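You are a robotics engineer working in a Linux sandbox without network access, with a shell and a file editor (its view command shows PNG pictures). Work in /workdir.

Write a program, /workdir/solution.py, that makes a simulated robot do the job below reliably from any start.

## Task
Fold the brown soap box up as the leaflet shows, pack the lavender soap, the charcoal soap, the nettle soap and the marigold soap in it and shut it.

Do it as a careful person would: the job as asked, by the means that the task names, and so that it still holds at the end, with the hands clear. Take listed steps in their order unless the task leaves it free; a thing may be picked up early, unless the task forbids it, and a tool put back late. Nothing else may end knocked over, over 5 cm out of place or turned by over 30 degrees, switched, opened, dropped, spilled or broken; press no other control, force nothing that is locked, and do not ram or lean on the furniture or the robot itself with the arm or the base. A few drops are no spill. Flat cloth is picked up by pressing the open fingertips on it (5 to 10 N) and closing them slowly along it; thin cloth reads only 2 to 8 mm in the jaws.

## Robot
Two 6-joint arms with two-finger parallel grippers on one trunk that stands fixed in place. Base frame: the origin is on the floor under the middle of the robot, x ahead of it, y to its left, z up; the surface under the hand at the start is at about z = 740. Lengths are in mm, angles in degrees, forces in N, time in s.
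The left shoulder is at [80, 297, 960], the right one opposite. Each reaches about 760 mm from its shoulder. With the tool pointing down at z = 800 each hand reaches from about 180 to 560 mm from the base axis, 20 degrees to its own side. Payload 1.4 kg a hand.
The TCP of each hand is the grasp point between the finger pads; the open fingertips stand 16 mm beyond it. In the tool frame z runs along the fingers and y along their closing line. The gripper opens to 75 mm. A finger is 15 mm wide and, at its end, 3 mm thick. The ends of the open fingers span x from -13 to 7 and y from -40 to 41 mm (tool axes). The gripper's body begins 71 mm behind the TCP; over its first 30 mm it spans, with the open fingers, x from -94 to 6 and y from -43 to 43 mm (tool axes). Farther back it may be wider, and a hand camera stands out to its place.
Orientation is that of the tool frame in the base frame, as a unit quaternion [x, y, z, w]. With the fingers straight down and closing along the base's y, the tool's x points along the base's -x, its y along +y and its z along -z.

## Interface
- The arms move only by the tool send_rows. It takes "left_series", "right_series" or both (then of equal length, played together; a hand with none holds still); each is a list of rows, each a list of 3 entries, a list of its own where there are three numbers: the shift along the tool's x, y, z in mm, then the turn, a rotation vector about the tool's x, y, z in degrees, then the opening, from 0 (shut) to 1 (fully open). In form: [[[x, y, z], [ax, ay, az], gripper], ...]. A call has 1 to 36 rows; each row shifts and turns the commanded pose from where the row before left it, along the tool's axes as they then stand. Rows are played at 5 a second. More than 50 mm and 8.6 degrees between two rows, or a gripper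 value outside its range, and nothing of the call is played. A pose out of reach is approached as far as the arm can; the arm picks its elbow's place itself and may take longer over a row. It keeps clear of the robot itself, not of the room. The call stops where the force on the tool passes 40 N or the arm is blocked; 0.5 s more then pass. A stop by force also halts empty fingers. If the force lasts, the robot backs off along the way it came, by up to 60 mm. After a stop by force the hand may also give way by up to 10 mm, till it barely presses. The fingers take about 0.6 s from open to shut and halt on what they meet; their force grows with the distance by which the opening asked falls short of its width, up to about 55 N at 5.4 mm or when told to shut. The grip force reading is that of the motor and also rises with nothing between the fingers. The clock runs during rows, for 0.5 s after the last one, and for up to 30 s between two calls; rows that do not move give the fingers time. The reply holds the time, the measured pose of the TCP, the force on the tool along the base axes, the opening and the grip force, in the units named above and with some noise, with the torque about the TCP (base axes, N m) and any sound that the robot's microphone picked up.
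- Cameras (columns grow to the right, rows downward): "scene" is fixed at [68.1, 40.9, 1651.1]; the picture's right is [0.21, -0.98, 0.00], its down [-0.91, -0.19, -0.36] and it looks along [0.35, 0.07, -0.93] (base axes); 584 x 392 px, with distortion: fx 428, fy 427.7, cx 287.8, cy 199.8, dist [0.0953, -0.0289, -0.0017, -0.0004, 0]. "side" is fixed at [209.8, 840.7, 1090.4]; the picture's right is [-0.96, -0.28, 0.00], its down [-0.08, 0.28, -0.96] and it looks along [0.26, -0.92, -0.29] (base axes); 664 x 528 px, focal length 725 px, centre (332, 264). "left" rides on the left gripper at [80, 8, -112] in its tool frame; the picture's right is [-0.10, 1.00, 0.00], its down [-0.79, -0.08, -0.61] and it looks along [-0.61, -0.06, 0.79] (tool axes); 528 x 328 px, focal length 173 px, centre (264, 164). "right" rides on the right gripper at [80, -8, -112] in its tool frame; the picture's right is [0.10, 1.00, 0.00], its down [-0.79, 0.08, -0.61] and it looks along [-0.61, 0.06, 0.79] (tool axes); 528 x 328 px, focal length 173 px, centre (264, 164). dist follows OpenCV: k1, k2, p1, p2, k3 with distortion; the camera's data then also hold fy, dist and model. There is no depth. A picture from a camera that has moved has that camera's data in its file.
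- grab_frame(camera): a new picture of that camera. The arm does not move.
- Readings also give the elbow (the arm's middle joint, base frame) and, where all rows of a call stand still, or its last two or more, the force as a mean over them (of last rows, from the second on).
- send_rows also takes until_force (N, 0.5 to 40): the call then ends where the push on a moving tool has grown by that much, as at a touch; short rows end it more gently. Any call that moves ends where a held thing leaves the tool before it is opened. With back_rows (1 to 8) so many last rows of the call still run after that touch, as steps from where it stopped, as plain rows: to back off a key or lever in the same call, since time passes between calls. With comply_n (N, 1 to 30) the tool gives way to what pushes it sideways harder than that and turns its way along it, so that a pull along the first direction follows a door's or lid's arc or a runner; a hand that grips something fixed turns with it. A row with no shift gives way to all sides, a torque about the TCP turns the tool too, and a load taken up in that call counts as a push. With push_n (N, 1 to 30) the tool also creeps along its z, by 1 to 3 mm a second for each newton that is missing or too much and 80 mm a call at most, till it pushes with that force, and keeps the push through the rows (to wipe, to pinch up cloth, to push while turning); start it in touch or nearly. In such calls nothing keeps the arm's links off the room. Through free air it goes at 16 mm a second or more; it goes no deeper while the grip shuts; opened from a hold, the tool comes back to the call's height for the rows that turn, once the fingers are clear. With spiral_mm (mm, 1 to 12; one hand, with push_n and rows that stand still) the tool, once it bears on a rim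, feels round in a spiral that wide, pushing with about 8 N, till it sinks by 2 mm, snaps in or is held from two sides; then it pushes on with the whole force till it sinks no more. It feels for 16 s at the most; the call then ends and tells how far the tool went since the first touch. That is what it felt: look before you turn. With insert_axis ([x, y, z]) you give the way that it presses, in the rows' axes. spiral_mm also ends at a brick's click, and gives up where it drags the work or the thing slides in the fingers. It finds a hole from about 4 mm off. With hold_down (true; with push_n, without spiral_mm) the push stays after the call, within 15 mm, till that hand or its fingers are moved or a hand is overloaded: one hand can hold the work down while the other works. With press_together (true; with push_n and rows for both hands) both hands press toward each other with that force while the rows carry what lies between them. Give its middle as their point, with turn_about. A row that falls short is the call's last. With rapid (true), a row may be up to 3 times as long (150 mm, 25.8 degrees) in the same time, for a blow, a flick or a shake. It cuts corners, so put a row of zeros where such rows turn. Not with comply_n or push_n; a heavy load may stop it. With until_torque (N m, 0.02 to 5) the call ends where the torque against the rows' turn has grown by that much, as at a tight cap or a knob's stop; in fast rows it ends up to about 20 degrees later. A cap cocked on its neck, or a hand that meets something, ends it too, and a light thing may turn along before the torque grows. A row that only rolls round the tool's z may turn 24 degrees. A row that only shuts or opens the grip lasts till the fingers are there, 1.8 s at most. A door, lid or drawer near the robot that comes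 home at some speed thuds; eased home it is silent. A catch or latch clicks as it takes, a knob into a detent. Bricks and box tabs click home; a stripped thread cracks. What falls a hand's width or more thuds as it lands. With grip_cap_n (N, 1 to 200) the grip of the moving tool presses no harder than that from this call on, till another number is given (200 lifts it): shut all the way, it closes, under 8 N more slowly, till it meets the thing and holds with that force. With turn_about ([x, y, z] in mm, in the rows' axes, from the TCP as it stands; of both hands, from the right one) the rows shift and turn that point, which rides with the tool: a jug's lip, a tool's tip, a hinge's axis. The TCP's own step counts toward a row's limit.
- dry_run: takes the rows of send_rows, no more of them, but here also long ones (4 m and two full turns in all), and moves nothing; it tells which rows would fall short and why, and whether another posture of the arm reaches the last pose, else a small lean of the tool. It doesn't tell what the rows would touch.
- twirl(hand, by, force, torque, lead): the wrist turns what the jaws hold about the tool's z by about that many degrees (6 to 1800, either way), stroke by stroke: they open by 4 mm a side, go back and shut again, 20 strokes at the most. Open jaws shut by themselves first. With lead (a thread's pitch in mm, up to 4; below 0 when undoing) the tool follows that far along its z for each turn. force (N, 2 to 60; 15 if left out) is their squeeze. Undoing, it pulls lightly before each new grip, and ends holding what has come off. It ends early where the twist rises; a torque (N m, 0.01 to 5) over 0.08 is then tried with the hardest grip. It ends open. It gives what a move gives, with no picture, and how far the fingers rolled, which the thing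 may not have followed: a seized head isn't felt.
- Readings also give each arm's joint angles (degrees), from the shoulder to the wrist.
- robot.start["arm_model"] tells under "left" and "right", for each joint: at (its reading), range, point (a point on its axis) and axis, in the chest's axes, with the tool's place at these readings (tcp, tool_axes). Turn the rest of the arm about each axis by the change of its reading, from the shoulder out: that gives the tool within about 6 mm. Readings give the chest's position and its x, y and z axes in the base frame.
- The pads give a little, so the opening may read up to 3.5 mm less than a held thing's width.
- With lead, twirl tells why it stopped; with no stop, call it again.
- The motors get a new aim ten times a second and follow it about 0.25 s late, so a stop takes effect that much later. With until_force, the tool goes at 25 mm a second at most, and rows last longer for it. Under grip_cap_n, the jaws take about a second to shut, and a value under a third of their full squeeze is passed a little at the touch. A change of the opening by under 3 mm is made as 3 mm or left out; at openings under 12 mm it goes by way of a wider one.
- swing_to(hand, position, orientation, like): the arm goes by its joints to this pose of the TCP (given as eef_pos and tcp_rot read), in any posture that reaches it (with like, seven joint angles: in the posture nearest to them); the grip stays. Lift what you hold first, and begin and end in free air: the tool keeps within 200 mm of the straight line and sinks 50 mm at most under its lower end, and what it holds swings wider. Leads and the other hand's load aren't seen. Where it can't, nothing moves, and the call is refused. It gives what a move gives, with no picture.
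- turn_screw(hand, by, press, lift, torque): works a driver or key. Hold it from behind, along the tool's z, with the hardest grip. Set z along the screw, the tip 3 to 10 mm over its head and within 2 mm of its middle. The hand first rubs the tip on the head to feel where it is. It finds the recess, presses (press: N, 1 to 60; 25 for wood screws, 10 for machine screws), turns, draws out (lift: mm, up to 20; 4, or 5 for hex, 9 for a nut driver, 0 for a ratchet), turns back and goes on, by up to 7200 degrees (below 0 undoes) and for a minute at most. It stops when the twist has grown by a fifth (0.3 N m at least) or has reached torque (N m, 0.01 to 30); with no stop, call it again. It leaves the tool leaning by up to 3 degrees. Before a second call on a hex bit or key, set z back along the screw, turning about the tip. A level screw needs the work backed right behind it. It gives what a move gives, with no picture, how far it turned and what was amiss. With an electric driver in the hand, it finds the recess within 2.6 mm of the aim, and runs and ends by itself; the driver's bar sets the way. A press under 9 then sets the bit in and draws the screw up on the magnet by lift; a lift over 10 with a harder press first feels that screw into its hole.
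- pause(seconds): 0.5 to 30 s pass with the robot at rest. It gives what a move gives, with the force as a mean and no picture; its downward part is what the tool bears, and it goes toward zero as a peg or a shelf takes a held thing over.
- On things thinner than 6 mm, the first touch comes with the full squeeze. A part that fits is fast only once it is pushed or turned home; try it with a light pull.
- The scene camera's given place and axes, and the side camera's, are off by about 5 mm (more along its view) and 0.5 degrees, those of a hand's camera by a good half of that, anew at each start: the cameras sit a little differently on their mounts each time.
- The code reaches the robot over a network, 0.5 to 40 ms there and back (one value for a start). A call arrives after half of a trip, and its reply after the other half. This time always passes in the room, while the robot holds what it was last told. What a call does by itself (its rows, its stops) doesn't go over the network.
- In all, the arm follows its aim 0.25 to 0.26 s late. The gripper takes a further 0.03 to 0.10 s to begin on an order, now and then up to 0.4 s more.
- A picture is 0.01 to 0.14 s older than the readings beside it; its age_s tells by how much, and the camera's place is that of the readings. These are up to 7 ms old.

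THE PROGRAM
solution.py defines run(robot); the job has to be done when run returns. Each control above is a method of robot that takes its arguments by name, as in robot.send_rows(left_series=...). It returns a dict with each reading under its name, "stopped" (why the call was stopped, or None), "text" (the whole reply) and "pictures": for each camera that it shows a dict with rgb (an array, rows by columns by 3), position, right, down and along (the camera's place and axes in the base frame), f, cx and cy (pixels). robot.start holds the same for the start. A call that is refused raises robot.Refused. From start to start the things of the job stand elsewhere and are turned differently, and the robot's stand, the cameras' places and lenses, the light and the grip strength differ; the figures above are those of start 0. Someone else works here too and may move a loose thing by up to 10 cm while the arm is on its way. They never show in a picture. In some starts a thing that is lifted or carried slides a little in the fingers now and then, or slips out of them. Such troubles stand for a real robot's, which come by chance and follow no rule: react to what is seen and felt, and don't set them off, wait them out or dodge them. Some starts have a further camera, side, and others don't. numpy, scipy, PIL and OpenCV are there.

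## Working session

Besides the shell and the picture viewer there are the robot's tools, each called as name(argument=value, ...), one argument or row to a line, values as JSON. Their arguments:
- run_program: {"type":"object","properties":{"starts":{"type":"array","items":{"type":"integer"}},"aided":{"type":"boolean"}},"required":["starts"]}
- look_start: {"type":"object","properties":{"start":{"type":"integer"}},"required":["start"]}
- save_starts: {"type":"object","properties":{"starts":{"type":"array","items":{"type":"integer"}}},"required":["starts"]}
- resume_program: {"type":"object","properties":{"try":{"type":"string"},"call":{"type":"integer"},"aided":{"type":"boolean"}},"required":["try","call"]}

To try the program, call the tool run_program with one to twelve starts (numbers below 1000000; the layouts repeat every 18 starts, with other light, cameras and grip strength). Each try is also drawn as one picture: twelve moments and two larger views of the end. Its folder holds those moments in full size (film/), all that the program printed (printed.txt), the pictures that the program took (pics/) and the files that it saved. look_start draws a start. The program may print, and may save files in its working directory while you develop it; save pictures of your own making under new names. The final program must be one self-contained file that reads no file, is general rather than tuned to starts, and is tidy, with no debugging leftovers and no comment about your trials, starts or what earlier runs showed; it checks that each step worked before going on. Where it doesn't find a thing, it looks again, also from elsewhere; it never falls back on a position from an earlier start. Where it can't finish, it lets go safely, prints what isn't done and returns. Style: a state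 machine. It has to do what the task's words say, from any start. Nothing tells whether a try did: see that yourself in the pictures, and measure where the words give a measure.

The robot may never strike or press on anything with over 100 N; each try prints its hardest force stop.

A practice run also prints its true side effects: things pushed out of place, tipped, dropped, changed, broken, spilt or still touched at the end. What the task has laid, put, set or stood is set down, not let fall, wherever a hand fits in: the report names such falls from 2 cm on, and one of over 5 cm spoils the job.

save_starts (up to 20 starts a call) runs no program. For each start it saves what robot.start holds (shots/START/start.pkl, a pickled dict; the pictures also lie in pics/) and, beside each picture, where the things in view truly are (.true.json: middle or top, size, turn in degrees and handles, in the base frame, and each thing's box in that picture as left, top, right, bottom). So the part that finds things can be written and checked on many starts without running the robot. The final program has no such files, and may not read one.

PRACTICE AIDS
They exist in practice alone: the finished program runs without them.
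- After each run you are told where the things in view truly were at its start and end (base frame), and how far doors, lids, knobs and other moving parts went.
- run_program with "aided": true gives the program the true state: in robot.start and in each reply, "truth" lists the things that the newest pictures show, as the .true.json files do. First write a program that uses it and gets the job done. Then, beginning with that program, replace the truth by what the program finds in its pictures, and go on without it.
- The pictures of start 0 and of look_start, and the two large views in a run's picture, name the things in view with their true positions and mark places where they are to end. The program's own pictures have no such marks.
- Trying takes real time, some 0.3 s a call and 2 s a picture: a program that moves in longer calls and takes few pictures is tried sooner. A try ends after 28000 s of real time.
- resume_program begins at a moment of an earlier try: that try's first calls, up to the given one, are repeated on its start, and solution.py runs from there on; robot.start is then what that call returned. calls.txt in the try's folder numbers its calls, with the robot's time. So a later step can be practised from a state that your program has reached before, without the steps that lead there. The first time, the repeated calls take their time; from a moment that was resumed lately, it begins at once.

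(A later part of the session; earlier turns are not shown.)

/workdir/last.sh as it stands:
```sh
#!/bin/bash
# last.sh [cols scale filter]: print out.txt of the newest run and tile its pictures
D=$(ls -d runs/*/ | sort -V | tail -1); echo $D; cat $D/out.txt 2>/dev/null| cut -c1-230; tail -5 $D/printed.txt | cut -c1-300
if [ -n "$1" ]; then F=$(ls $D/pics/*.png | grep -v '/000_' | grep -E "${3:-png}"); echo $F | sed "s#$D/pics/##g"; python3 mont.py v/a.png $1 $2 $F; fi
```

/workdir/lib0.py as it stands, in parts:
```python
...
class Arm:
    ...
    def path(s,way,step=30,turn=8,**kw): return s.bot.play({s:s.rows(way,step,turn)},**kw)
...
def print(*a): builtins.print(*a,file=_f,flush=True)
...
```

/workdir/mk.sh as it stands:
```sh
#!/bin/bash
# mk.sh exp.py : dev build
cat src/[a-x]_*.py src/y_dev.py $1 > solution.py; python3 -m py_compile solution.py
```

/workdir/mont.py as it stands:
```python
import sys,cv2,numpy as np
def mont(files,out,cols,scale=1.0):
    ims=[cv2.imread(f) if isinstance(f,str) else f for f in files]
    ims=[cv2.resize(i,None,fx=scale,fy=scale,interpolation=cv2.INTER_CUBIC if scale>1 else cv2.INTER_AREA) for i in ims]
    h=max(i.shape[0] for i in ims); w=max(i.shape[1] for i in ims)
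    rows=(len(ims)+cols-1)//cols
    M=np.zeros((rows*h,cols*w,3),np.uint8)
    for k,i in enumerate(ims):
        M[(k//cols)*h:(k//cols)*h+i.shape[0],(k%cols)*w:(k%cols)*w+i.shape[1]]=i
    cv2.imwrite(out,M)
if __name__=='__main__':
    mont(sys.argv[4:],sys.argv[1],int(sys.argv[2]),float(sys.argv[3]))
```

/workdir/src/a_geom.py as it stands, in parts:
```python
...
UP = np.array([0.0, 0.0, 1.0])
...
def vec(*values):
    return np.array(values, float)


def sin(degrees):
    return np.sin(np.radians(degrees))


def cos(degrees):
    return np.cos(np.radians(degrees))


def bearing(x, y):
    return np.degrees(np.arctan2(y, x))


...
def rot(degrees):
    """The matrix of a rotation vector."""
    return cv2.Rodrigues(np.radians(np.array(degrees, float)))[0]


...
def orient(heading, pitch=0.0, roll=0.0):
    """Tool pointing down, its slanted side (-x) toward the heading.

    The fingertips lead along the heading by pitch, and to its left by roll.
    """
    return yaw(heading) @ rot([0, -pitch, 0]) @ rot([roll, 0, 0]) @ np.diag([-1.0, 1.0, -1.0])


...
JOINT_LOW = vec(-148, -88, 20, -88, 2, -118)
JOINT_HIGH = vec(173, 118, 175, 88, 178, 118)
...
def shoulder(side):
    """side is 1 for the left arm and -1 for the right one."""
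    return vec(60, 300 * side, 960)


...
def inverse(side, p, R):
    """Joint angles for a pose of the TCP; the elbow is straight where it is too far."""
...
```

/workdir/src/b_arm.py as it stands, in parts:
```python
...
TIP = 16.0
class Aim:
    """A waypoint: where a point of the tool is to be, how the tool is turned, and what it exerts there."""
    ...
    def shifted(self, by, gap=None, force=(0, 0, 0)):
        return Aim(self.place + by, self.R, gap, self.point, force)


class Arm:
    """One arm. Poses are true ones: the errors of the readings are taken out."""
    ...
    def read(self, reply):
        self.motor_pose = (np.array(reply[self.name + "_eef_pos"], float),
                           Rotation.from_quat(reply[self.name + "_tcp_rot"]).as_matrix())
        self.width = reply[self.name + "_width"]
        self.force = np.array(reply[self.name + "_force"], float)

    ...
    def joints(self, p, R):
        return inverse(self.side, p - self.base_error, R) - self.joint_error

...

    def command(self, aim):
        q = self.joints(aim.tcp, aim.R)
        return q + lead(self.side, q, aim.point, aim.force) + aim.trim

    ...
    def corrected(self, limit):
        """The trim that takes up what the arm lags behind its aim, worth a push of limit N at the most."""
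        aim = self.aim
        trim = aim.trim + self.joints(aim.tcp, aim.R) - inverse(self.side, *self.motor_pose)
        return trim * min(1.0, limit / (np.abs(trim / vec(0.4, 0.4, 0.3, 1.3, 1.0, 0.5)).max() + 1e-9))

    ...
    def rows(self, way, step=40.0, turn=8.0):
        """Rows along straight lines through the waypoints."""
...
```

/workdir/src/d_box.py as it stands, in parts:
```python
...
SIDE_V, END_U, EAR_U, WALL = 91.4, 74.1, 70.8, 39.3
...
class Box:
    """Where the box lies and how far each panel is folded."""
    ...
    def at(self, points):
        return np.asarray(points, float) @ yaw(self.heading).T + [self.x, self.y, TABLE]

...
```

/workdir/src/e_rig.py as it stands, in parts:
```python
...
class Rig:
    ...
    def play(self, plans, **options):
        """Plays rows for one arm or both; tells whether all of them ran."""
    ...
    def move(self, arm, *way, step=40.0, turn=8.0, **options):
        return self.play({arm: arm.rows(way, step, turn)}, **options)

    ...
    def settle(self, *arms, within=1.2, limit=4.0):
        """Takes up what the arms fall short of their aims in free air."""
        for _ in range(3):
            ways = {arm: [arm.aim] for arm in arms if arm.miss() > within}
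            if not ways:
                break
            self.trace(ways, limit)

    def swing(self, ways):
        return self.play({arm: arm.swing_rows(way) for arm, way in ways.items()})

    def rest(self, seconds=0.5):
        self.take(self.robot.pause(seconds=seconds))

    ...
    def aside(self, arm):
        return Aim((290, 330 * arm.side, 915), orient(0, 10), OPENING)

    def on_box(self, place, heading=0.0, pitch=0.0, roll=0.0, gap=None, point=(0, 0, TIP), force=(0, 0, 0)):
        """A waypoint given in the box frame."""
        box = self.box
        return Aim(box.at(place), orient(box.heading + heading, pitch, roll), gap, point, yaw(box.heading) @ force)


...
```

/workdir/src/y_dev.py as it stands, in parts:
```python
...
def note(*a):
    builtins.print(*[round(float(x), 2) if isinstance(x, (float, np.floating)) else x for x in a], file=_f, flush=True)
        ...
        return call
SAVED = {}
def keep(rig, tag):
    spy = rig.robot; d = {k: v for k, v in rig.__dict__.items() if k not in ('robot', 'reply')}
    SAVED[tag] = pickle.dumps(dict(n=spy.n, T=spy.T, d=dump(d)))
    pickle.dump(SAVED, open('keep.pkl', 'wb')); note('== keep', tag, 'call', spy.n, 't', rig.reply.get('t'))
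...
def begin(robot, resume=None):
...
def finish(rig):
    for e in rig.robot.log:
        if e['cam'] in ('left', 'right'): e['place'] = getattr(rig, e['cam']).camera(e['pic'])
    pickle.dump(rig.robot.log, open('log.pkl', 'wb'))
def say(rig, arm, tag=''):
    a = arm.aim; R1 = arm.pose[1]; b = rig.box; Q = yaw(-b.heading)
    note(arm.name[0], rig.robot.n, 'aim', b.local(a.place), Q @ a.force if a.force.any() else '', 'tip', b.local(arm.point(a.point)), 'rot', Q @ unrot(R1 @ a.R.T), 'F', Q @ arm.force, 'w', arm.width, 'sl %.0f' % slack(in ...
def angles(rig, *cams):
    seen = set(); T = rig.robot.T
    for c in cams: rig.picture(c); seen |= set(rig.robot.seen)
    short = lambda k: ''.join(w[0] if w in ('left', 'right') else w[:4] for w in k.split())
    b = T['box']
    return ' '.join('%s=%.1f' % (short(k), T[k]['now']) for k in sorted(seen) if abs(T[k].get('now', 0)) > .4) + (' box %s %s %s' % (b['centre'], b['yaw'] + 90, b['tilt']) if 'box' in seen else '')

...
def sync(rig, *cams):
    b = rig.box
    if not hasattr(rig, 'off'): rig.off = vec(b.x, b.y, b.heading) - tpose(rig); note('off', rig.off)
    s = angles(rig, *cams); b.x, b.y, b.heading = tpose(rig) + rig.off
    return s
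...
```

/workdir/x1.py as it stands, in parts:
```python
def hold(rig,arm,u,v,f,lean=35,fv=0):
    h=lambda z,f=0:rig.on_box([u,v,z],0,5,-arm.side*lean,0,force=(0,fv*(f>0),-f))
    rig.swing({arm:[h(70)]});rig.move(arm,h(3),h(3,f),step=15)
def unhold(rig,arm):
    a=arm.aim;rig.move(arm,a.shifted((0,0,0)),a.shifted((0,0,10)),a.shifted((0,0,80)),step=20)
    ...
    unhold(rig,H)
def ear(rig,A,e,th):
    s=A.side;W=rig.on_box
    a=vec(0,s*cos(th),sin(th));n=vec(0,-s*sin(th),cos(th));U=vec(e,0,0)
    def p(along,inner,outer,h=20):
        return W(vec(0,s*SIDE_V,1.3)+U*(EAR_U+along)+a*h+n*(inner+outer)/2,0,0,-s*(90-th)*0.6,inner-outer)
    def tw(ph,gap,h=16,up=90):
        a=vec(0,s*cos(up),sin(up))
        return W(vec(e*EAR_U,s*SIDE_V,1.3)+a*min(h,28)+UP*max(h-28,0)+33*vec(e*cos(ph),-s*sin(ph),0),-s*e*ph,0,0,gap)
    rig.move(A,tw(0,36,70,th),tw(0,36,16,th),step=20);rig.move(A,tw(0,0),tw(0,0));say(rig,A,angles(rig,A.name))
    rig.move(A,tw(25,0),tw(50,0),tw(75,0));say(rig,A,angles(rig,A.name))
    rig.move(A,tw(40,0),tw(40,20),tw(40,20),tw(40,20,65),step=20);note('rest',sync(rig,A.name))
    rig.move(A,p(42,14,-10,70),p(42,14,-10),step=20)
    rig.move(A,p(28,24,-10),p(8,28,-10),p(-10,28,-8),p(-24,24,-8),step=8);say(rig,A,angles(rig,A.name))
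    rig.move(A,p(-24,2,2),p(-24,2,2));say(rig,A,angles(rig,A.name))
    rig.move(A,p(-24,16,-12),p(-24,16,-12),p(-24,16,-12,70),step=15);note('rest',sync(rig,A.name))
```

```bash
cd /workdir; ./last.sh | sed 's/ box \[.*//; s/ sl [0-9]*//'
```

```text
runs/025_start9/
off [ 2.9  4.2 -0.2]

r 40 aim [ -15.  -138.7    0. ] [ 0.  0. -3.] tip [ -16.5 -138.6    0.9] rot [-0.1  0.   0.1] F [4.3 1.3 4. ] w 75.0 down
r 41 aim [ -15.  -130.7    0. ] [ 0. 15. -3.] tip [ -16.2 -125.1    1.3] rot [1.4 0.2 0.1] F [ -1.  -15.4   5. ] w 75.0 push
r 43 aim [ -15. -124.   22.] [ 0.  15.5  1.6] tip [ -15.8 -122.    18.2] rot [0.5 0.1 0.2] F [ -0.4 -13.1  -2.7] w 75.0 rside=24.1
rest rside=7.3
r 46 aim [   0. -124.    1.] [ 0.  3. -1.] tip [  -1.3 -128.6    3.6] rot [-0.3  0.   0.1] F [ 5.  -7.5 -0.2] w 0.0 under
  F 7 ph 20.44 r 37.24
  F 7 ph 28.46 r 37.02
  F 7 ph 34.19 r 36.85
  F 8.5 ph 62.8 r 37.28
rest rside=29.2
r 53 aim [  -0.  -113.5   17.3] [0.  3.5 3.6] tip [  -0.4 -107.4   19. ] rot [1.7 0.  0.2] F [ 0.4 -2.3 -4.5] w 0.0 
r 54 aim [   0.  -108.4   22.7] [-0.   4.3  2.5] tip [  -0.7 -107.6   20.5] rot [-0.2 -0.1  0.2] F [-6.2 -4.3 -2.9] w 0.0 
r 57 aim [ -0.  -95.4  28.3] [-0.  5.  0.] tip [ -0.5 -96.5  28.3] rot [0.  0.3 0.1] F [-6.7 -6.7 -1.5] w 0.0 rside=85.4
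r 59 aim [ -0.  -82.3  27. ] [ 0.   4.4 -2.3] tip [ -0.7 -89.   28.4] rot [-0.7  0.1 -0. ] F [-1.3 -7.3  3.3] w 0.0 
r 62 aim [ -0.  -73.3  21.7] [-0.   3.2 -3.8] tip [ -0.8 -75.3  22.4] rot [-0.8  0.3  0.3] F [-3.1 -5.7  4.6] w 0.0 rside=132.1
rest rside=66.9
l 69 aim [-15.  138.7   0. ] [ 0.  0. -3.] tip [-16.3 138.6   2.1] rot [-0.5 -0.   0.1] F [-1.8  0.6  6.5] w 75.0 down
l 70 aim [-15.  130.7   0. ] [ -0. -15.  -3.] tip [-15.9 125.6   2.6] rot [-1.7  0.2 -0.3] F [ 2.7 12.5  2.3] w 75.0 push
l 72 aim [-15. 124.  22.] [ -0.  -15.5   1.6] tip [-16.1 120.7  22.9] rot [-0.6 -0.4 -0.5] F [ 1.  12.9 -0.8] w 75.0 lside=31.1 rside=66.8
rest lside=10.9 rside=66.8
l 75 aim [ -0. 124.   1.] [-0. -3. -1.] tip [  0.8 128.7   2.6] rot [ 0.3 -0.   0.3] F [-1.3  7.3  1.6] w 0.0 under
  F 7 ph 22.6 r 35.93
  F 7 ph 42.66 r 34.68
  F 7 ph 60.66 r 34.48
rest lside=29.5 rside=66.8
l 81 aim [  0.  113.5  17.4] [-0.  -3.5  3.6] tip [  0.9 108.4  17.4] rot [-1.9  0.  -0.2] F [ 5.   1.  -8.1] w 0.0 
l 82 aim [ -0.  108.4  22.7] [ 0.  -4.3  2.5] tip [  0.7 108.   21.3] rot [ 0.6 -0.5 -0.1] F [-3.8  4.  -3.1] w 0.0 
l 85 aim [ 0.  95.4 28.3] [ 0. -5.  0.] tip [ 0.7 95.9 29.2] rot [-0.2 -0.5 -0. ] F [-7.3  6.3 -2.1] w 0.0 lside=87.6 rside=66.8
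l 87 aim [ 0.  82.3 27. ] [-0.  -4.4 -2.3] tip [ 0.4 86.9 29.5] rot [0.7 0.  0.2] F [-5.9  9.3  5. ] w 0.0 
l 90 aim [ 0.  73.3 21.7] [ 0.  -3.2 -3.8] tip [ 0.2 74.6 22.8] rot [ 0.3 -0.3 -0.4] F [-0.8  4.4  6.4] w 0.0 lbackear=-1.3 lfronear=-1.3 lside=135.0 rside=66.8
rest lbackear=-1.4 lfronear=-1.4 lside=68.9 rside=66.8
== keep sides call 94 t 113.4
r 100 aim [-103.8  -91.4   17.3]  tip [-106.3  -93.3   20.9] rot [-0.1  0.3 -0.1] F [-1.1 -1.6 -0.1] w 2.0 lbackear=-1.4 lfronear=-1.4 lside=68.8 rfronear=0.6 rside=90.2
r 102 aim [-79.3 -59.5  17.3]  tip [-80.5 -60.6  20.7] rot [-0.3  0.3  0.4] F [1.5 2.1 3.8] w 2.0 lbackear=-1.4 lfronear=-1.4 lside=68.8 rfronear=74.9 rside=90.5
rest lbackear=-1.4 lfronear=-1.4 lside=68.8 rfronear=35.4 rside=66.9
r 107 aim [-46.8 -91.9  22.8]  tip [-52.3 -89.6  25.3] rot [0.6 1.3 0.1] F [-7.4 -2.   2.4] w 32.2 lbackear=-1.4 lfronear=-1.4 lside=68.8 rfronear=140.4 rside=68.6
r 109 aim [-46.8 -97.4  20.5]  tip [-51.1 -96.4  24. ] rot [0.3 1.  0.7] F [-0.5  0.4  0.6] w 6.5 lbackear=-1.4 lfronear=-1.4 lside=68.8 rfronear=172.1 rside=76.0
rest lbackear=-1.4 lfronear=-1.4 lside=68.8 rfronear=89.0 rside=59.4
r 114 aim [103.8 -91.4  17.3]  tip [104.  -93.7  21.1] rot [ 0.6  0.1 -0.2] F [-4.6 -2.8  0.9] w 2.0 fronwall=0.6 lbackear=-1.4 lfronear=-1.4 lside=68.8 rbackear=-0.6 rside=89.5
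   ! 115 None ["right hand out of reach, approached as far as the arm can: row 8 (row 8: the arm can't take that pose from this posture; short by 12.0 mm and 2.0 degrees)"]
r 116 aim [ 90.  -71.   32.7]  tip [ 90.  -71.   32.7] rot [0. 0. 0.] F [-0.2 -2.2  3. ] w 2.0-6 fronwall=0.6 lbackear=-1.4 lfronear=-1.4 lside=68.8 rbackear=47.5 rside=90.1
rest fronwall=0.6 lbackear=-1.4 lfronear=-1.4 lside=68.7 rbackear=43.4 rfronear=88.6 rside=77.3
r 121 aim [ 46.8 -94.7  22.6]  tip [ 46.2 -97.2  16.8] rot [-0.4  0.2  0. ] F [ 4.   1.2 -1.4] w 32.0 fronwall=0.6 lbackear=-1.4 lfronear=-1.4 lside=68.7 rbackear=153.4 rfronear=88.6 rside=62.3
r 123 aim [ 46.8 -99.9  19.5]  tip [ 44.  -96.3  16.1] rot [ 0.6  0.5 -0.2] F [ 2.1  1.8 -0.5] w 6.5 fronwall=0.5 lbackear=-1.4 lfronear=-1.4 lside=68.7 rbackear=172.1 rfronear=88.6 rside=71.2
rest fronwall=0.5 lbackear=-1.4 lfronear=-1.3 lside=68.7 rbackear=90.9 rfronear=88.6 rside=58.2
```

```bash
cd /workdir
python3 - <<'E'
p='src/b_arm.py';s=open(p).read()
s=s.replace('''    def command(self, aim):
        q = self.joints(aim.tcp, aim.R)
''','''    def target(self, aim):
        """Joint angles for a waypoint; far from the shoulder the tool leans, as little as will do."""
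        out = aim.place - shoulder(self.side)
        axis = np.cross(out, UP) / np.hypot(out[0], out[1])
        for lean in np.arange(0, 60, 1.0):
            R = rot(axis * lean) @ aim.R
            q = self.joints(aim.place - R @ aim.point, R)
            if q[3] < JOINT_HIGH[3] - 7 and q[2] > JOINT_LOW[2] + 12:
                break
        return q

    def command(self, aim):
        q = self.target(aim)
''')
s=s.replace("trim = aim.trim + self.joints(aim.tcp, aim.R) - inverse","trim = aim.trim + self.target(aim) - inverse")
open(p,'w').write(s)
p='x1.py';s=open(p).read()
a=s.index("def ear(")
s=s[:a]+'''def ear(rig,A,e,th):
    s=A.side;W=rig.on_box
    def p(along,inner,outer,h=19):
        return W([e*(EAR_U+along),s*(SIDE_V-(inner+outer)/2),h],0,0,0,inner-outer)
    def tw(ph,gap,h=17,out=0):
        return W(vec(e*EAR_U,s*(SIDE_V+out),h)+33*vec(e*cos(ph),-s*sin(ph),0),-s*e*ph,0,0,gap)
    rig.move(A,tw(0,40,70,8),tw(0,40,17,8),step=20);rig.move(A,tw(0,6),tw(0,6))
    rig.move(A,tw(25,6),tw(50,6),tw(80,6));say(rig,A,angles(rig,A.name))
    rig.move(A,tw(45,6),tw(40,24),tw(40,24,70),step=20)
    rig.move(A,p(42,-4,-22,70),p(42,-4,-22),step=20)
    rig.move(A,p(34,16,-22),p(20,26,-22),p(0,28,-20),p(-12,27,-8),p(-24,24,-4),step=8)
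    rig.move(A,p(-24,4,4),p(-24,4,4));say(rig,A,angles(rig,A.name))
    rig.move(A,p(-24,14,-3),p(-24,26,-3),p(-24,26,-3,70),step=12);note('rest',sync(rig,A.name))
def ears(rig,A,H):
    hold(rig,H,0,H.side*30,10,35)
    rig.swing({A:[rig.on_box([-100,A.side*100,90],0,0,0,40)]})
    for e in(-1,1): ear(rig,A,e,0)
    unhold(rig,H)
'''
open(p,'w').write(s)
E
python3 - <<'E'
import sys;sys.path.insert(0,'/workdir')
exec(open('/workdir/src/a_geom.py').read())
for z in (742,760,800,880):
    o=[]
    for d in (400,440,480,520,560,600,640,680,720):
        for l in range(0,80):
            R=orient(0,l);q=inverse(1,vec(60+d,300,z)-R@vec(0,0,16),R)
            if q[3]<81 and q[2]>32:break
        o.append((d,l,round(q[3]),round(q[2])))
    print(z,o)
E
cat > e8.py <<'E'

def run(robot):
    rig=begin(robot,('025_start9','sides'));L,R=rig.arms;W=rig.on_box;b=rig.box
    ears(rig,R,L);ears(rig,L,R)
    rig.swing({a:[rig.aside(a)] for a in rig.arms});note(sync(rig,'scene'))
    rig.rest();keep(rig,'ears')
    hold(rig,L,-20,45,22,35)
    def p(th,d=0,N=0,T=0,z=0):
        a=vec(-cos(th),0,sin(th));n=vec(sin(th),0,cos(th))
        return W(vec(-END_U,-15,z)+(83.4+d)*a,90,0,-5,75,(0,37.5,TIP),-N*a+T*n)
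    rig.swing({R:[p(0,10,z=70)]})
    rig.move(R,p(0,10,z=15),p(0,8,T=-3),step=12);say(rig,R,'down')
    rig.move(R,p(0,0,9,-3),step=12);say(rig,R,'push')
    rig.move(R,p(2,0,9,1),p(15,0,9,3),p(30,-2,8,5),step=12);say(rig,R,angles(rig,'right'))
    rig.move(R,p(45,-2,8,5),step=12);say(rig,R,angles(rig,'right'))
    rig.move(R,p(60,-2,7,4),step=12);say(rig,R,angles(rig,'right'))
    rig.move(R,p(45),p(30),p(25,20),step=15);note('rest',sync(rig,'right','scene'))
    rig.rest();keep(rig,'front1')
    finish(rig)
E
cat x1.py e8.py > e.py; ./mk.sh e.py
```

```text
742 [(400, 0, 46, 83), (440, 0, 55, 65), (480, 0, 69, 37), (520, 8, 64, 32), (560, 17, 54, 33), (600, 26, 43, 34), (640, 35, 34, 33), (680, 46, 18, 36), (720, 58, 3, 34)]
760 [(400, 0, 49, 82), (440, 0, 57, 64), (480, 0, 72, 35), (520, 9, 63, 36), (560, 18, 53, 37), (600, 26, 46, 32), (640, 36, 32, 37), (680, 46, 20, 36), (720, 57, 7, 32)]
800 [(400, 0, 56, 79), (440, 0, 64, 61), (480, 1, 76, 33), (520, 10, 68, 33), (560, 19, 57, 35), (600, 28, 46, 37), (640, 37, 36, 37), (680, 46, 26, 33), (720, 57, 11, 33)]
880 [(400, 0, 71, 68), (440, 0, 81, 46), (480, 7, 78, 37), (520, 15, 72, 33), (560, 24, 60, 37), (600, 32, 52, 35), (640, 41, 40, 37), (680, 50, 28, 37), (720, 60, 15, 35)]
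```

resume_program(
  try="025_start9",
  call=94,
  aided=true,
)

```text
start 9: the program ran to its end; ended at 216 s after 70 calls; force stops 0; side effects: soap box is still touched; picture: runs/026_start9/film.png
truly, at the start (base frame, mm): brown soap box middle [374.0, 34.0, 741.0], turned -86.0 degrees; lavender soap middle [606.0, 240.0, 752.0], turned -57.0 degrees; brown soap box inside top [376.0, 34.0, 743.0], turned -86.0 degrees; charcoal soap middle [328.0, 259.0, 752.0], turned 31.0 degrees; nettle soap middle [359.0, -174.0, 752.0], turned 147.0 degrees; marigold soap middle [561.0, -206.0, 752.0], turned 85.0 degrees; brown soap box right front ear middle [287.0, -84.0, 741.0], turned to 0.0 degrees (shut 90.0, open 0.0); brown soap box right side middle [382.0, -77.0, 741.0], turned to 0.0 degrees (shut 90.0, open 0.0); brown soap box left front ear middle [271.0, 138.0, 741.0], turned to 0.0 degrees (shut 90.0, open 0.0); brown soap box front wall middle [280.0, 27.0, 741.0], turned to -0.0 degrees (shut 90.0, open 0.0); brown soap box wall top middle [258.0, 25.0, 741.0], turned to -0.0 degrees (shut 90.0, open 0.0); brown soap box left side middle [366.0, 145.0, 741.0], turned to 0.0 degrees (shut 90.0, open 0.0); brown soap box inner wall middle [235.0, 24.0, 741.0], turned to -0.0 degrees (shut 90.0, open 0.0); brown soap box right back ear middle [475.0, -70.0, 741.0], turned to 0.0 degrees (shut 90.0, open 0.0); brown soap box back wall middle [467.0, 41.0, 741.0], turned to -0.0 degrees (shut 90.0, open 0.0); brown soap box left back ear middle [459.0, 151.0, 741.0], turned to 0.0 degrees (shut 90.0, open 0.0)
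truly, at the end (base frame, mm): brown soap box middle [368.0, 32.0, 741.0], turned -90.0 degrees; lavender soap middle [606.0, 240.0, 752.0], turned -57.0 degrees; brown soap box inside top [370.0, 32.0, 743.0], turned -90.0 degrees; charcoal soap middle [328.0, 259.0, 752.0], turned 31.0 degrees; nettle soap middle [359.0, -174.0, 752.0], turned 147.0 degrees; marigold soap middle [561.0, -206.0, 752.0], turned 85.0 degrees; brown soap box left side middle [367.0, 130.0, 760.0], turned to 69.1 degrees (shut 90.0, open 0.0); brown soap box inner wall middle [229.0, 31.0, 742.0], turned to 0.0 degrees (shut 90.0, open 0.0); brown soap box left front ear middle [296.0, 107.0, 768.0], turned to 88.8 degrees (shut 90.0, open 0.0); brown soap box wall top middle [251.0, 31.0, 742.0], turned to 0.0 degrees (shut 90.0, open 0.0); brown soap box front wall middle [274.0, 31.0, 741.0], turned to 0.0 degrees (shut 90.0, open 0.0); brown soap box right front ear middle [287.0, -50.0, 768.0], turned to 62.2 degrees (shut 90.0, open 0.0); brown soap box left back ear middle [438.0, 110.0, 767.0], turned to 90.6 degrees (shut 90.0, open 0.0); brown soap box back wall middle [462.0, 32.0, 741.0], turned to 0.1 degrees (shut 90.0, open 0.0); brown soap box right side middle [369.0, -69.0, 759.0], turned to 63.5 degrees (shut 90.0, open 0.0); brown soap box right back ear middle [453.0, -52.0, 767.0], turned to 52.0 degrees (shut 90.0, open 0.0)
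truly, parts that move: brown soap box right front ear turns from 90 (shut) to 0 (open) degrees: 0 at the start, 0 to 120.8 on the way, 62.2 at the end; brown soap box right side turns from 90 (shut) to 0 (open) degrees: 0 at the start, 0 to 132.1 on the way, 63.5 at the end; brown soap box left front ear turns from 90 (shut) to 0 (open) degrees: 0 at the start, -1.4 to 172 on the way, 88.8 at the end; brown soap box front wall turns from 90 (shut) to 0 (open) degrees: -0 at the start, -0 to 0.2 on the way, 0 at the end; brown soap box wall top turns from 90 (shut) to 0 (open) degrees: -0 at the start, -0 to 0.1 on the way, 0 at the end; brown soap box left side turns from 90 (shut) to 0 (open) degrees: 0 at the start, 0 to 135 on the way, 69.1 at the end; brown soap box inner wall turns from 90 (shut) to 0 (open) degrees: -0 at the start, -0 to -0 on the way, 0 at the end; brown soap box right back ear turns from 90 (shut) to 0 (open) degrees: 0 at the start, -0.1 to 102 on the way, 52 at the end
```

```bash
cd /workdir; sed -i 's#cut -c1-230#sed "s/ sl [0-9]*//; s/\\.0\\b//g; s/  */ /g" | cut -c1-260#' last.sh; ./last.sh
```

```text
runs/026_start9/
r 101 aim [-76.5 -58.9 17. ] tip [-84.4 -63.1 14.7] rot [-0.6 0.9 4.1] F [ 1.8 0.2 -0.9] w 6 lbackear=-1.4 lfronear=-1.4 lside=68.8 rfronear=68.6 rside=81.5 box [374, 34, 741] 4 0
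r 106 aim [-46.8 -87.4 19. ] tip [-76. -95.8 31.8] rot [-1.6 6.6 1.3] F [-1.2 0.2 6.9] w 1.5 lbackear=-1.4 lfronear=-1.4 lside=68.7 rfronear=120.8 rside=91.7 box [378, 34, 741] 6 0
rest lbackear=-1.4 lfronear=-1.4 lside=68.7 rfronear=62.4 rside=67 box [378, 34, 741] 6 0
r 112 aim [ 76.5 -58.9 17. ] tip [ 76.7 -61.5 14.9] rot [-0.5 -0.1 -0.3] F [-11.3 -8.6 0.5] w 6 lbackear=-1.4 lfronear=-1.4 lside=68.7 rbackear=76.9 rside=77.6 box [378, 34, 741] 6 0
r 117 aim [ 46.8 -87.4 19. ] tip [ 66.3 -89.3 20. ] rot [-0.1 -4.1 -0. ] F [4.5 1.7 0.4] w 0 lbackear=-1.4 lfronear=-1.3 lside=68.7 rbackear=102 rside=83.3 box [374, 33, 741] 3 0
rest lbackear=-1.4 lfronear=-1.3 lside=68.6 rbackear=52.1 rside=63.5 box [370, 31, 741] -1 0
l 127 aim [-76.5 58.9 17. ] tip [-81.8 62.3 15. ] rot [ 0.7 1.2 -0.4] F [ 4.2 -0.5 -3. ] w 6 lbackear=-1.4 lfronear=74.2 lside=84.1 rbackear=52.1 rfronear=62.2 rside=63.5 box [369, 31, 741] -1 0
l 132 aim [-46.8 87.4 19. ] tip [-55.6 90.7 18.9] rot [ 1.1 2. -0.4] F [-0.2 -0.5 0.1] w 7.2 lbackear=-1.3 lfronear=172 lside=89.2 rbackear=52.1 rfronear=62.2 rside=63.5 box [370, 31, 741] -1 0
rest lbackear=-1.3 lfronear=89.3 lside=69 rbackear=52.1 rfronear=62.2 rside=63.5 box [370, 31, 741] -1 0
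l 138 aim [76.5 58.9 17. ] tip [75.4 65.7 10.6] rot [0.6 0.3 0.5] F [ 6.1 -4.6 -3.3] w 5 lbackear=78.7 lside=80.4 rbackear=52 rfronear=62.2 rside=63.5 box [370, 31, 741] -1 0
l 143 aim [46.8 87.4 19. ] tip [59. 92.4 16.6] rot [ 0.9 -2.3 1.2] F [ 4. 1.1 -0.1] w 3.5 lbackear=172 lfronear=88.8 lside=90.6 rbackear=52 rfronear=62.2 rside=63.5 box [368, 32, 741] 0 0
rest lbackear=91 lfronear=88.8 lside=69.1 rbackear=52 rfronear=62.2 rside=63.5 box [368, 32, 741] 0 0
lbackear=90.6 lfronear=88.8 lside=69.1 rbackear=52 rfronear=62.2 rside=63.5 box [368, 32, 742] 0 0
== keep ears call 149 t 198.4
 ! 153 None ["right hand out of reach, approached as far as the arm can: row 2 (row 2: the arm would meet the robot's body; short by 7 mm and 0 degrees)"]
r 153 aim [-134.2 -15.2 78.5] tip [-134.2 -15.2 78.5] rot [0. 0. 0.] F [-0.1 -0.9 1.4] w 75 down
r 154 aim [-157.5 -15. 0. ] [ 9. 0. -3.] tip [-114.8 -7.2 4.1] rot [ 1.6 -8.4 -0.6] F [-4.4 -3.9 4.8] w 75 push
r 156 aim [-144.6 -15. 40.7] [9.4 0. 0.3] tip [-92.2 -5.4 39.4] rot [ 2.2 -10.1 -0.8] F [-0.2 -0.8 -2. ] w 75 lbackear=90.6 lfronear=88.8 lside=69.1 rbackear=52 rfronear=62.2 rside=63.5 box [368, 32, 741] 0 0
r 158 aim [-131.7 -15. 57.6] [ 9.2 0. -2.1] tip [-80.7 -7.6 51.4] rot [ 1.8 -10.2 -0.9] F [-2.2 -1.9 -0.9] w 75 lbackear=90.6 lfronear=88.8 lside=69.1 rbackear=52 rfronear=62.2 rside=63.5 box [368, 32, 741] 0 0
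r 160 aim [-114.8 -15. 70.5] [ 7. -0. -4.1] tip [-76.1 -8.6 62.6] rot [ 1.5 -7.9 -0.6] F [-2.8 -5.6 0.1] w 75 lbackear=90.6 lfronear=88.8 lside=69.1 rbackear=52 rfronear=62.2 rside=63.5 box [368, 32, 741] 0 0
rest lbackear=90.6 lfronear=88.8 lside=69.1 rbackear=52 rfronear=62.2 rside=63.5 box [368, 32, 741] 0 0
== keep front1 call 164 t 215.6
```

```bash
cd /workdir
python3 - <<'E'
p='x1.py';s=open(p).read()
a=s.index("    rig.move(A,p(42,-4,-22,70)");b=s.index("def ears(")
s=s[:a]+'''    def q(ai,ii,ao,io,h=19):
        return W([e*(EAR_U+(ai+ao)/2),s*(SIDE_V-(ii+io)/2),h],s*e*bearing(ii-io,ai-ao),0,0,np.hypot(ii-io,ai-ao))
    rig.move(A,q(42,-4,34,-22,70),q(42,-4,34,-22),step=20)
    rig.move(A,q(34,16,16,-22),q(20,27,-3,-22),q(4,29,-18,-16),q(-10,28,-26,-6),q(-26,25,-28,-4),step=8);rig.settle(A,within=4);say(rig,A)
    rig.move(A,p(-26,3,3),p(-26,3,3));note(angles(rig,A.name))
    rig.move(A,p(-26,14,-3),p(-26,26,-3),p(-26,26,-3,70),step=12);note('rest',sync(rig,A.name))
'''+s[b:]+'''
def drag(rig,spots,du,dv,dh):
    b=rig.box;b0=Box(b.x,b.y,b.heading);x,y,_=b.at([du,dv,0])
    def w(a,t,z,f=0):
        c=Box(b0.x+(x-b0.x)*t,b0.y+(y-b0.y)*t,b0.heading+dh*t)
        c2=Box(b0.x+(x-b0.x)*(t+.01),b0.y+(y-b0.y)*(t+.01),b0.heading+dh*(t+.01))
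        p=c.at([*spots[a],z]);d=c2.at([*spots[a],z])-p;d/=np.linalg.norm(d)
        return Aim(p,orient(b0.heading,5,-a.side*25),0,force=-UP*8*(f>0)+d*5*(f>1))
    rig.swing({a:[w(a,0,80)] for a in rig.arms})
    rig.play({a:a.rows([w(a,0,3),w(a,0,3,1)],15) for a in rig.arms})
    rig.play({a:a.rows([w(a,0,3,2)]+[w(a,t,3,2) for t in np.linspace(.2,1,5)],8) for a in rig.arms})
    for a in rig.arms: say(rig,a,'drag')
    rig.play({a:a.rows([a.aim.shifted(0*UP,force=-UP*6),a.aim.shifted(0*UP),a.aim.shifted(10*UP),a.aim.shifted(80*UP)],20) for a in rig.arms})
    note(sync(rig,'right'))
def front1(rig,A,H):
    W=rig.on_box;s=A.side
    hold(rig,H,-20,-s*40,22,35,fv=s*4)
    def p(th,d=0,N=0,T=0,z=0):
        a=vec(-cos(th),0,sin(th));n=vec(sin(th),0,cos(th))
        return W(vec(-END_U,s*(86.5+2.5+d),z)+70*a,0,0,-s*12,0,force=vec(0,-s*N,0)+T*n)
    rig.swing({A:[p(0,10,z=70)]})
    rig.move(A,p(0,10,z=15),p(0,8,T=-3),step=12)
    rig.move(A,p(0,0,12,-3),step=12);say(rig,A,'push')
    rig.move(A,p(2,0,12,1),p(15,0,12,4),p(30,0,12,6),step=12);say(rig,A,angles(rig,A.name))
    rig.move(A,p(45,0,12,5),p(60,0,12,4),step=12);say(rig,A,angles(rig,A.name))
    rig.move(A,p(75,0,10,3),p(88,0,10,3),step=12);say(rig,A,angles(rig,A.name))
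    rig.move(A,p(65,0,6),p(50,0,2),p(48,20),step=15);note('rest',sync(rig,A.name))
'''
open(p,'w').write(s)
p='src/y_dev.py';s=open(p).read()
s=s.replace("    short = lambda k: ''.join(w[0] if w in ('left', 'right') else w[:4] for w in k.split())","    short = lambda k: ''.join(w[0] for w in k.split()).upper()")
s=s.replace("    return ' '.join('%s=%.1f' % (short(k), T[k]['now']) for k in sorted(seen) if abs(T[k].get('now', 0)) > .4) + (' box %s %s %s' % (b['centre'], b['yaw'] + 90, b['tilt']) if 'box' in seen else '')",
"""    now = {short(k): '%.0f' % T[k]['now'] for k in sorted(seen) if 'now' in T[k]}
    if 'box' in seen: now['box'] = '%d,%d,%d/%d/%d' % (*b['centre'], b['yaw'] + 90, b['tilt'])
    out = ' '.join('%s=%s' % (k, v) for k, v in now.items() if v != TOLD.get(k, '0') and (v != '-0' or k in TOLD)); TOLD.update(now)
    return '[' + out + ']'""")
s=s.replace("SAVED = {}","SAVED = {}; TOLD = {}")
open(p,'w').write(s)
E
cat > e8.py <<'E'

def run(robot):
    rig=begin(robot,('025_start9','sides'));L,R=rig.arms;W=rig.on_box;b=rig.box
    ears(rig,R,L);ears(rig,L,R)
    drag(rig,{L:(0,50),R:(0,-50)},25,-15,0)
    rig.swing({a:[rig.aside(a)] for a in rig.arms});note(sync(rig,'scene'))
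    rig.rest();keep(rig,'ears')
    front1(rig,R,L)
    rig.rest();keep(rig,'front1')
    finish(rig)
E
cat x1.py e8.py > e.py; ./mk.sh e.py
```

```text
(no output)
```

resume_program(
  try="025_start9",
  call=94,
  aided=true,
)

```text
start 9: the program ran to its end; ended at 236 s after 84 calls; force stops 0; side effects: soap box is still touched; picture: runs/027_start9/film.png
truly, at the start (base frame, mm): brown soap box middle [374.0, 34.0, 741.0], turned -86.0 degrees; lavender soap middle [606.0, 240.0, 752.0], turned -57.0 degrees; brown soap box inside top [376.0, 34.0, 743.0], turned -86.0 degrees; charcoal soap middle [328.0, 259.0, 752.0], turned 31.0 degrees; nettle soap middle [359.0, -174.0, 752.0], turned 147.0 degrees; marigold soap middle [561.0, -206.0, 752.0], turned 85.0 degrees; brown soap box right front ear middle [287.0, -84.0, 741.0], turned to 0.0 degrees (shut 90.0, open 0.0); brown soap box right side middle [382.0, -77.0, 741.0], turned to 0.0 degrees (shut 90.0, open 0.0); brown soap box left front ear middle [271.0, 138.0, 741.0], turned to 0.0 degrees (shut 90.0, open 0.0); brown soap box front wall middle [280.0, 27.0, 741.0], turned to -0.0 degrees (shut 90.0, open 0.0); brown soap box wall top middle [258.0, 25.0, 741.0], turned to -0.0 degrees (shut 90.0, open 0.0); brown soap box left side middle [366.0, 145.0, 741.0], turned to 0.0 degrees (shut 90.0, open 0.0); brown soap box inner wall middle [235.0, 24.0, 741.0], turned to -0.0 degrees (shut 90.0, open 0.0); brown soap box right back ear middle [475.0, -70.0, 741.0], turned to 0.0 degrees (shut 90.0, open 0.0); brown soap box back wall middle [467.0, 41.0, 741.0], turned to -0.0 degrees (shut 90.0, open 0.0); brown soap box left back ear middle [459.0, 151.0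, 741.0], turned to 0.0 degrees (shut 90.0, open 0.0)
truly, at the end (base frame, mm): brown soap box middle [346.0, -21.0, 741.0], turned -90.0 degrees; lavender soap middle [606.0, 240.0, 752.0], turned -57.0 degrees; brown soap box inside top [348.0, -21.0, 743.0], turned -90.0 degrees; charcoal soap middle [328.0, 259.0, 752.0], turned 31.0 degrees; nettle soap middle [359.0, -174.0, 752.0], turned 147.0 degrees; marigold soap middle [561.0, -206.0, 752.0], turned 85.0 degrees; brown soap box left side middle [347.0, 78.0, 760.0], turned to 68.9 degrees (shut 90.0, open 0.0); brown soap box right front ear middle [261.0, -101.0, 767.0], turned to 55.0 degrees (shut 90.0, open 0.0); brown soap box left front ear middle [276.0, 55.0, 768.0], turned to 90.0 degrees (shut 90.0, open 0.0); brown soap box front wall middle [252.0, -20.0, 742.0], turned to 0.5 degrees (shut 90.0, open 0.0); brown soap box wall top middle [229.0, -20.0, 742.0], turned to 0.4 degrees (shut 90.0, open 0.0); brown soap box left back ear middle [436.0, 65.0, 764.0], turned to 34.2 degrees (shut 90.0, open 0.0); brown soap box back wall middle [440.0, -22.0, 741.0], turned to 0.1 degrees (shut 90.0, open 0.0); brown soap box right side middle [345.0, -120.0, 760.0], turned to 67.0 degrees (shut 90.0, open 0.0); brown soap box inner wall middle [207.0, -20.0, 742.0], turned to 0.1 degrees (shut 90.0, open 0.0); brown soap box right back ear middle [435.0, -110.0, 764.0], turned to 30.2 degrees (shut 90.0, open 0.0)
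truly, parts that move: brown soap box right front ear turns from 90 (shut) to 0 (open) degrees: 0 at the start, 0 to 94.8 on the way, 55 at the end; brown soap box right side turns from 90 (shut) to 0 (open) degrees: 0 at the start, 0 to 95.2 on the way, 67 at the end; brown soap box left front ear turns from 90 (shut) to 0 (open) degrees: 0 at the start, -1.4 to 172 on the way, 90 at the end; brown soap box front wall turns from 90 (shut) to 0 (open) degrees: -0 at the start, -0 to 0.6 on the way, 0.5 at the end; brown soap box wall top turns from 90 (shut) to 0 (open) degrees: -0 at the start, -0 to 0.4 on the way, 0.4 at the end; brown soap box left side turns from 90 (shut) to 0 (open) degrees: 0 at the start, 0 to 92.5 on the way, 68.9 at the end; brown soap box inner wall turns from 90 (shut) to 0 (open) degrees: -0 at the start, -0 to 0.1 on the way, 0.1 at the end; brown soap box right back ear turns from 90 (shut) to 0 (open) degrees: 0 at the start, -1.3 to 77.9 on the way, 30.2 at the end
```

```bash
cd /workdir; ./last.sh
```

```text
runs/027_start9/
r 101 aim [-76.5 -58.9 17. ] tip [-84.3 -62.7 14.2] rot [-0.7 1.3 4.2] F [ 1.1 0.7 -1. ] w 6 [LBE=-1 LFE=-1 LS=69 RFE=69 RS=83 box=374,34,741/4/0]
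r 107 aim [-43.8 -80.9 19. ] tip [-73.3 -86.2 27.9] rot [-1. 6.4 0.8] F [-7.6 -1.3 8.2] w 28 
[IW=0 RFE=95 RS=95 WT=0 box=383,36,741/7/0]
rest [box=384,36,741/8/0]
r 115 aim [ 76.5 -58.9 17. ] tip [ 78.2 -61.9 14.6] rot [-0.4 -0.4 -0.6] F [5.8 3.7 0.1] w 5 [RBE=78 RS=80 box=385,34,741/8/0]
r 121 aim [ 43.8 -80.9 19. ] tip [ 46.9 -87.2 19.7] rot [-1.2 -0.4 0.3] F [-5.2 -8.2 1.6] w 29.2 
[LS=68 RBE=8 RFE=55 RS=92 box=372,32,741/0/0]
rest [RBE=30 RS=67 box=371,32,741/-1/0]
l 133 aim [-76.5 58.9 17. ] tip [-80.3 63.6 15.3] rot [ 0.7 1.2 -0.2] F [-4.5 2.2 1.4] w 6 [LFE=74 LS=84]
l 139 aim [-43.8 80.9 19. ] tip [-71.3 84.9 28.5] rot [ 0.4 5.7 -0.6] F [-7.9 1.8 9.7] w 29.2 
[LFE=172 LS=90 box=375,31,741/-3/0]
rest [LFE=91 LS=69]
 ! 146 stopped in row 11 (left hand): the held thing left the tool; the commanded pose is now the measured one ['stopped in row 11 (left hand): the held thing left the tool; the commanded pose is now the measured one']
l 147 aim [90.6 66.4 29.5] tip [90.6 66.4 29.5] rot [0. 0. 0.] F [-6.7 3. -1.9] w 6 [LBE=64 LS=78 L=-0 box=375,30,742/-4/0]
l 151 aim [43.8 80.9 19. ] tip [43.2 80.4 20.3] rot [-0.1 0. 0. ] F [ 4.5 -1.6 1.6] w 29.5 
[BW=-0 FW=1 LBE=34 LFE=90 LS=69 L=0 box=334,-11,741/0/0]
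rest []
l 159 aim [25. 35. 3.] [ 4.3 -2.6 -8. ] tip [54.9 26.4 7.7] rot [-1.5 -6.3 1. ] F [-4.9 1.6 2.1] w 0 drag
r 159 aim [ 25. -65. 3.] [ 4.3 -2.6 -8. ] tip [ 66.3 -63.4 14.7] rot [ 1.4 -7.9 -2.4] F [-0.8 -0. 0.4] w 0 drag
[BW=0 FW=0 RFE=54 box=346,-20,741/0/0]
[]
== keep ears call 164 t 217.6
 ! 168 None ["right hand out of reach, approached as far as the arm can: row 7 (row 7: the arm would meet the robot's body; short by 6 mm and 0 degrees)"]
 ! 169 None ["right hand out of reach, approached as far as the arm can: row 1 (row 1: the arm would meet the robot's body; short by 6 mm and 1 degrees)"]
r 169 aim [-125.8 -80.1 32.3] tip [-125.8 -80.1 32.3] rot [0. 0. 0.] F [-1.1 -3. 1.8] w 0 push
r 171 aim [-134.7 -89. 35. ] [ 3. 12. 5.2] tip [-84.6 -10.3 75.3] rot [17.6 -8.9 0.5] F [ 0.1 0. -1.9] w 0 [RFE=55 box=346,-21,741/0/0]
r 173 aim [-109.1 -89. 60.6] [ 3.5 12. 2. ] tip [-61.6 -17.4 94.9] rot [16. -9.7 0.2] F [-0.8 0.8 0.1] w 0 []
r 175 aim [-76.5 -89. 70. ] [ 3. 10. 0.1] tip [-37.9 -33.6 95.5] rot [12.2 -7.7 0.1] F [-2.2 -1.6 -0.2] w 0 []
rest []
== keep front1 call 178 t 236.3
```

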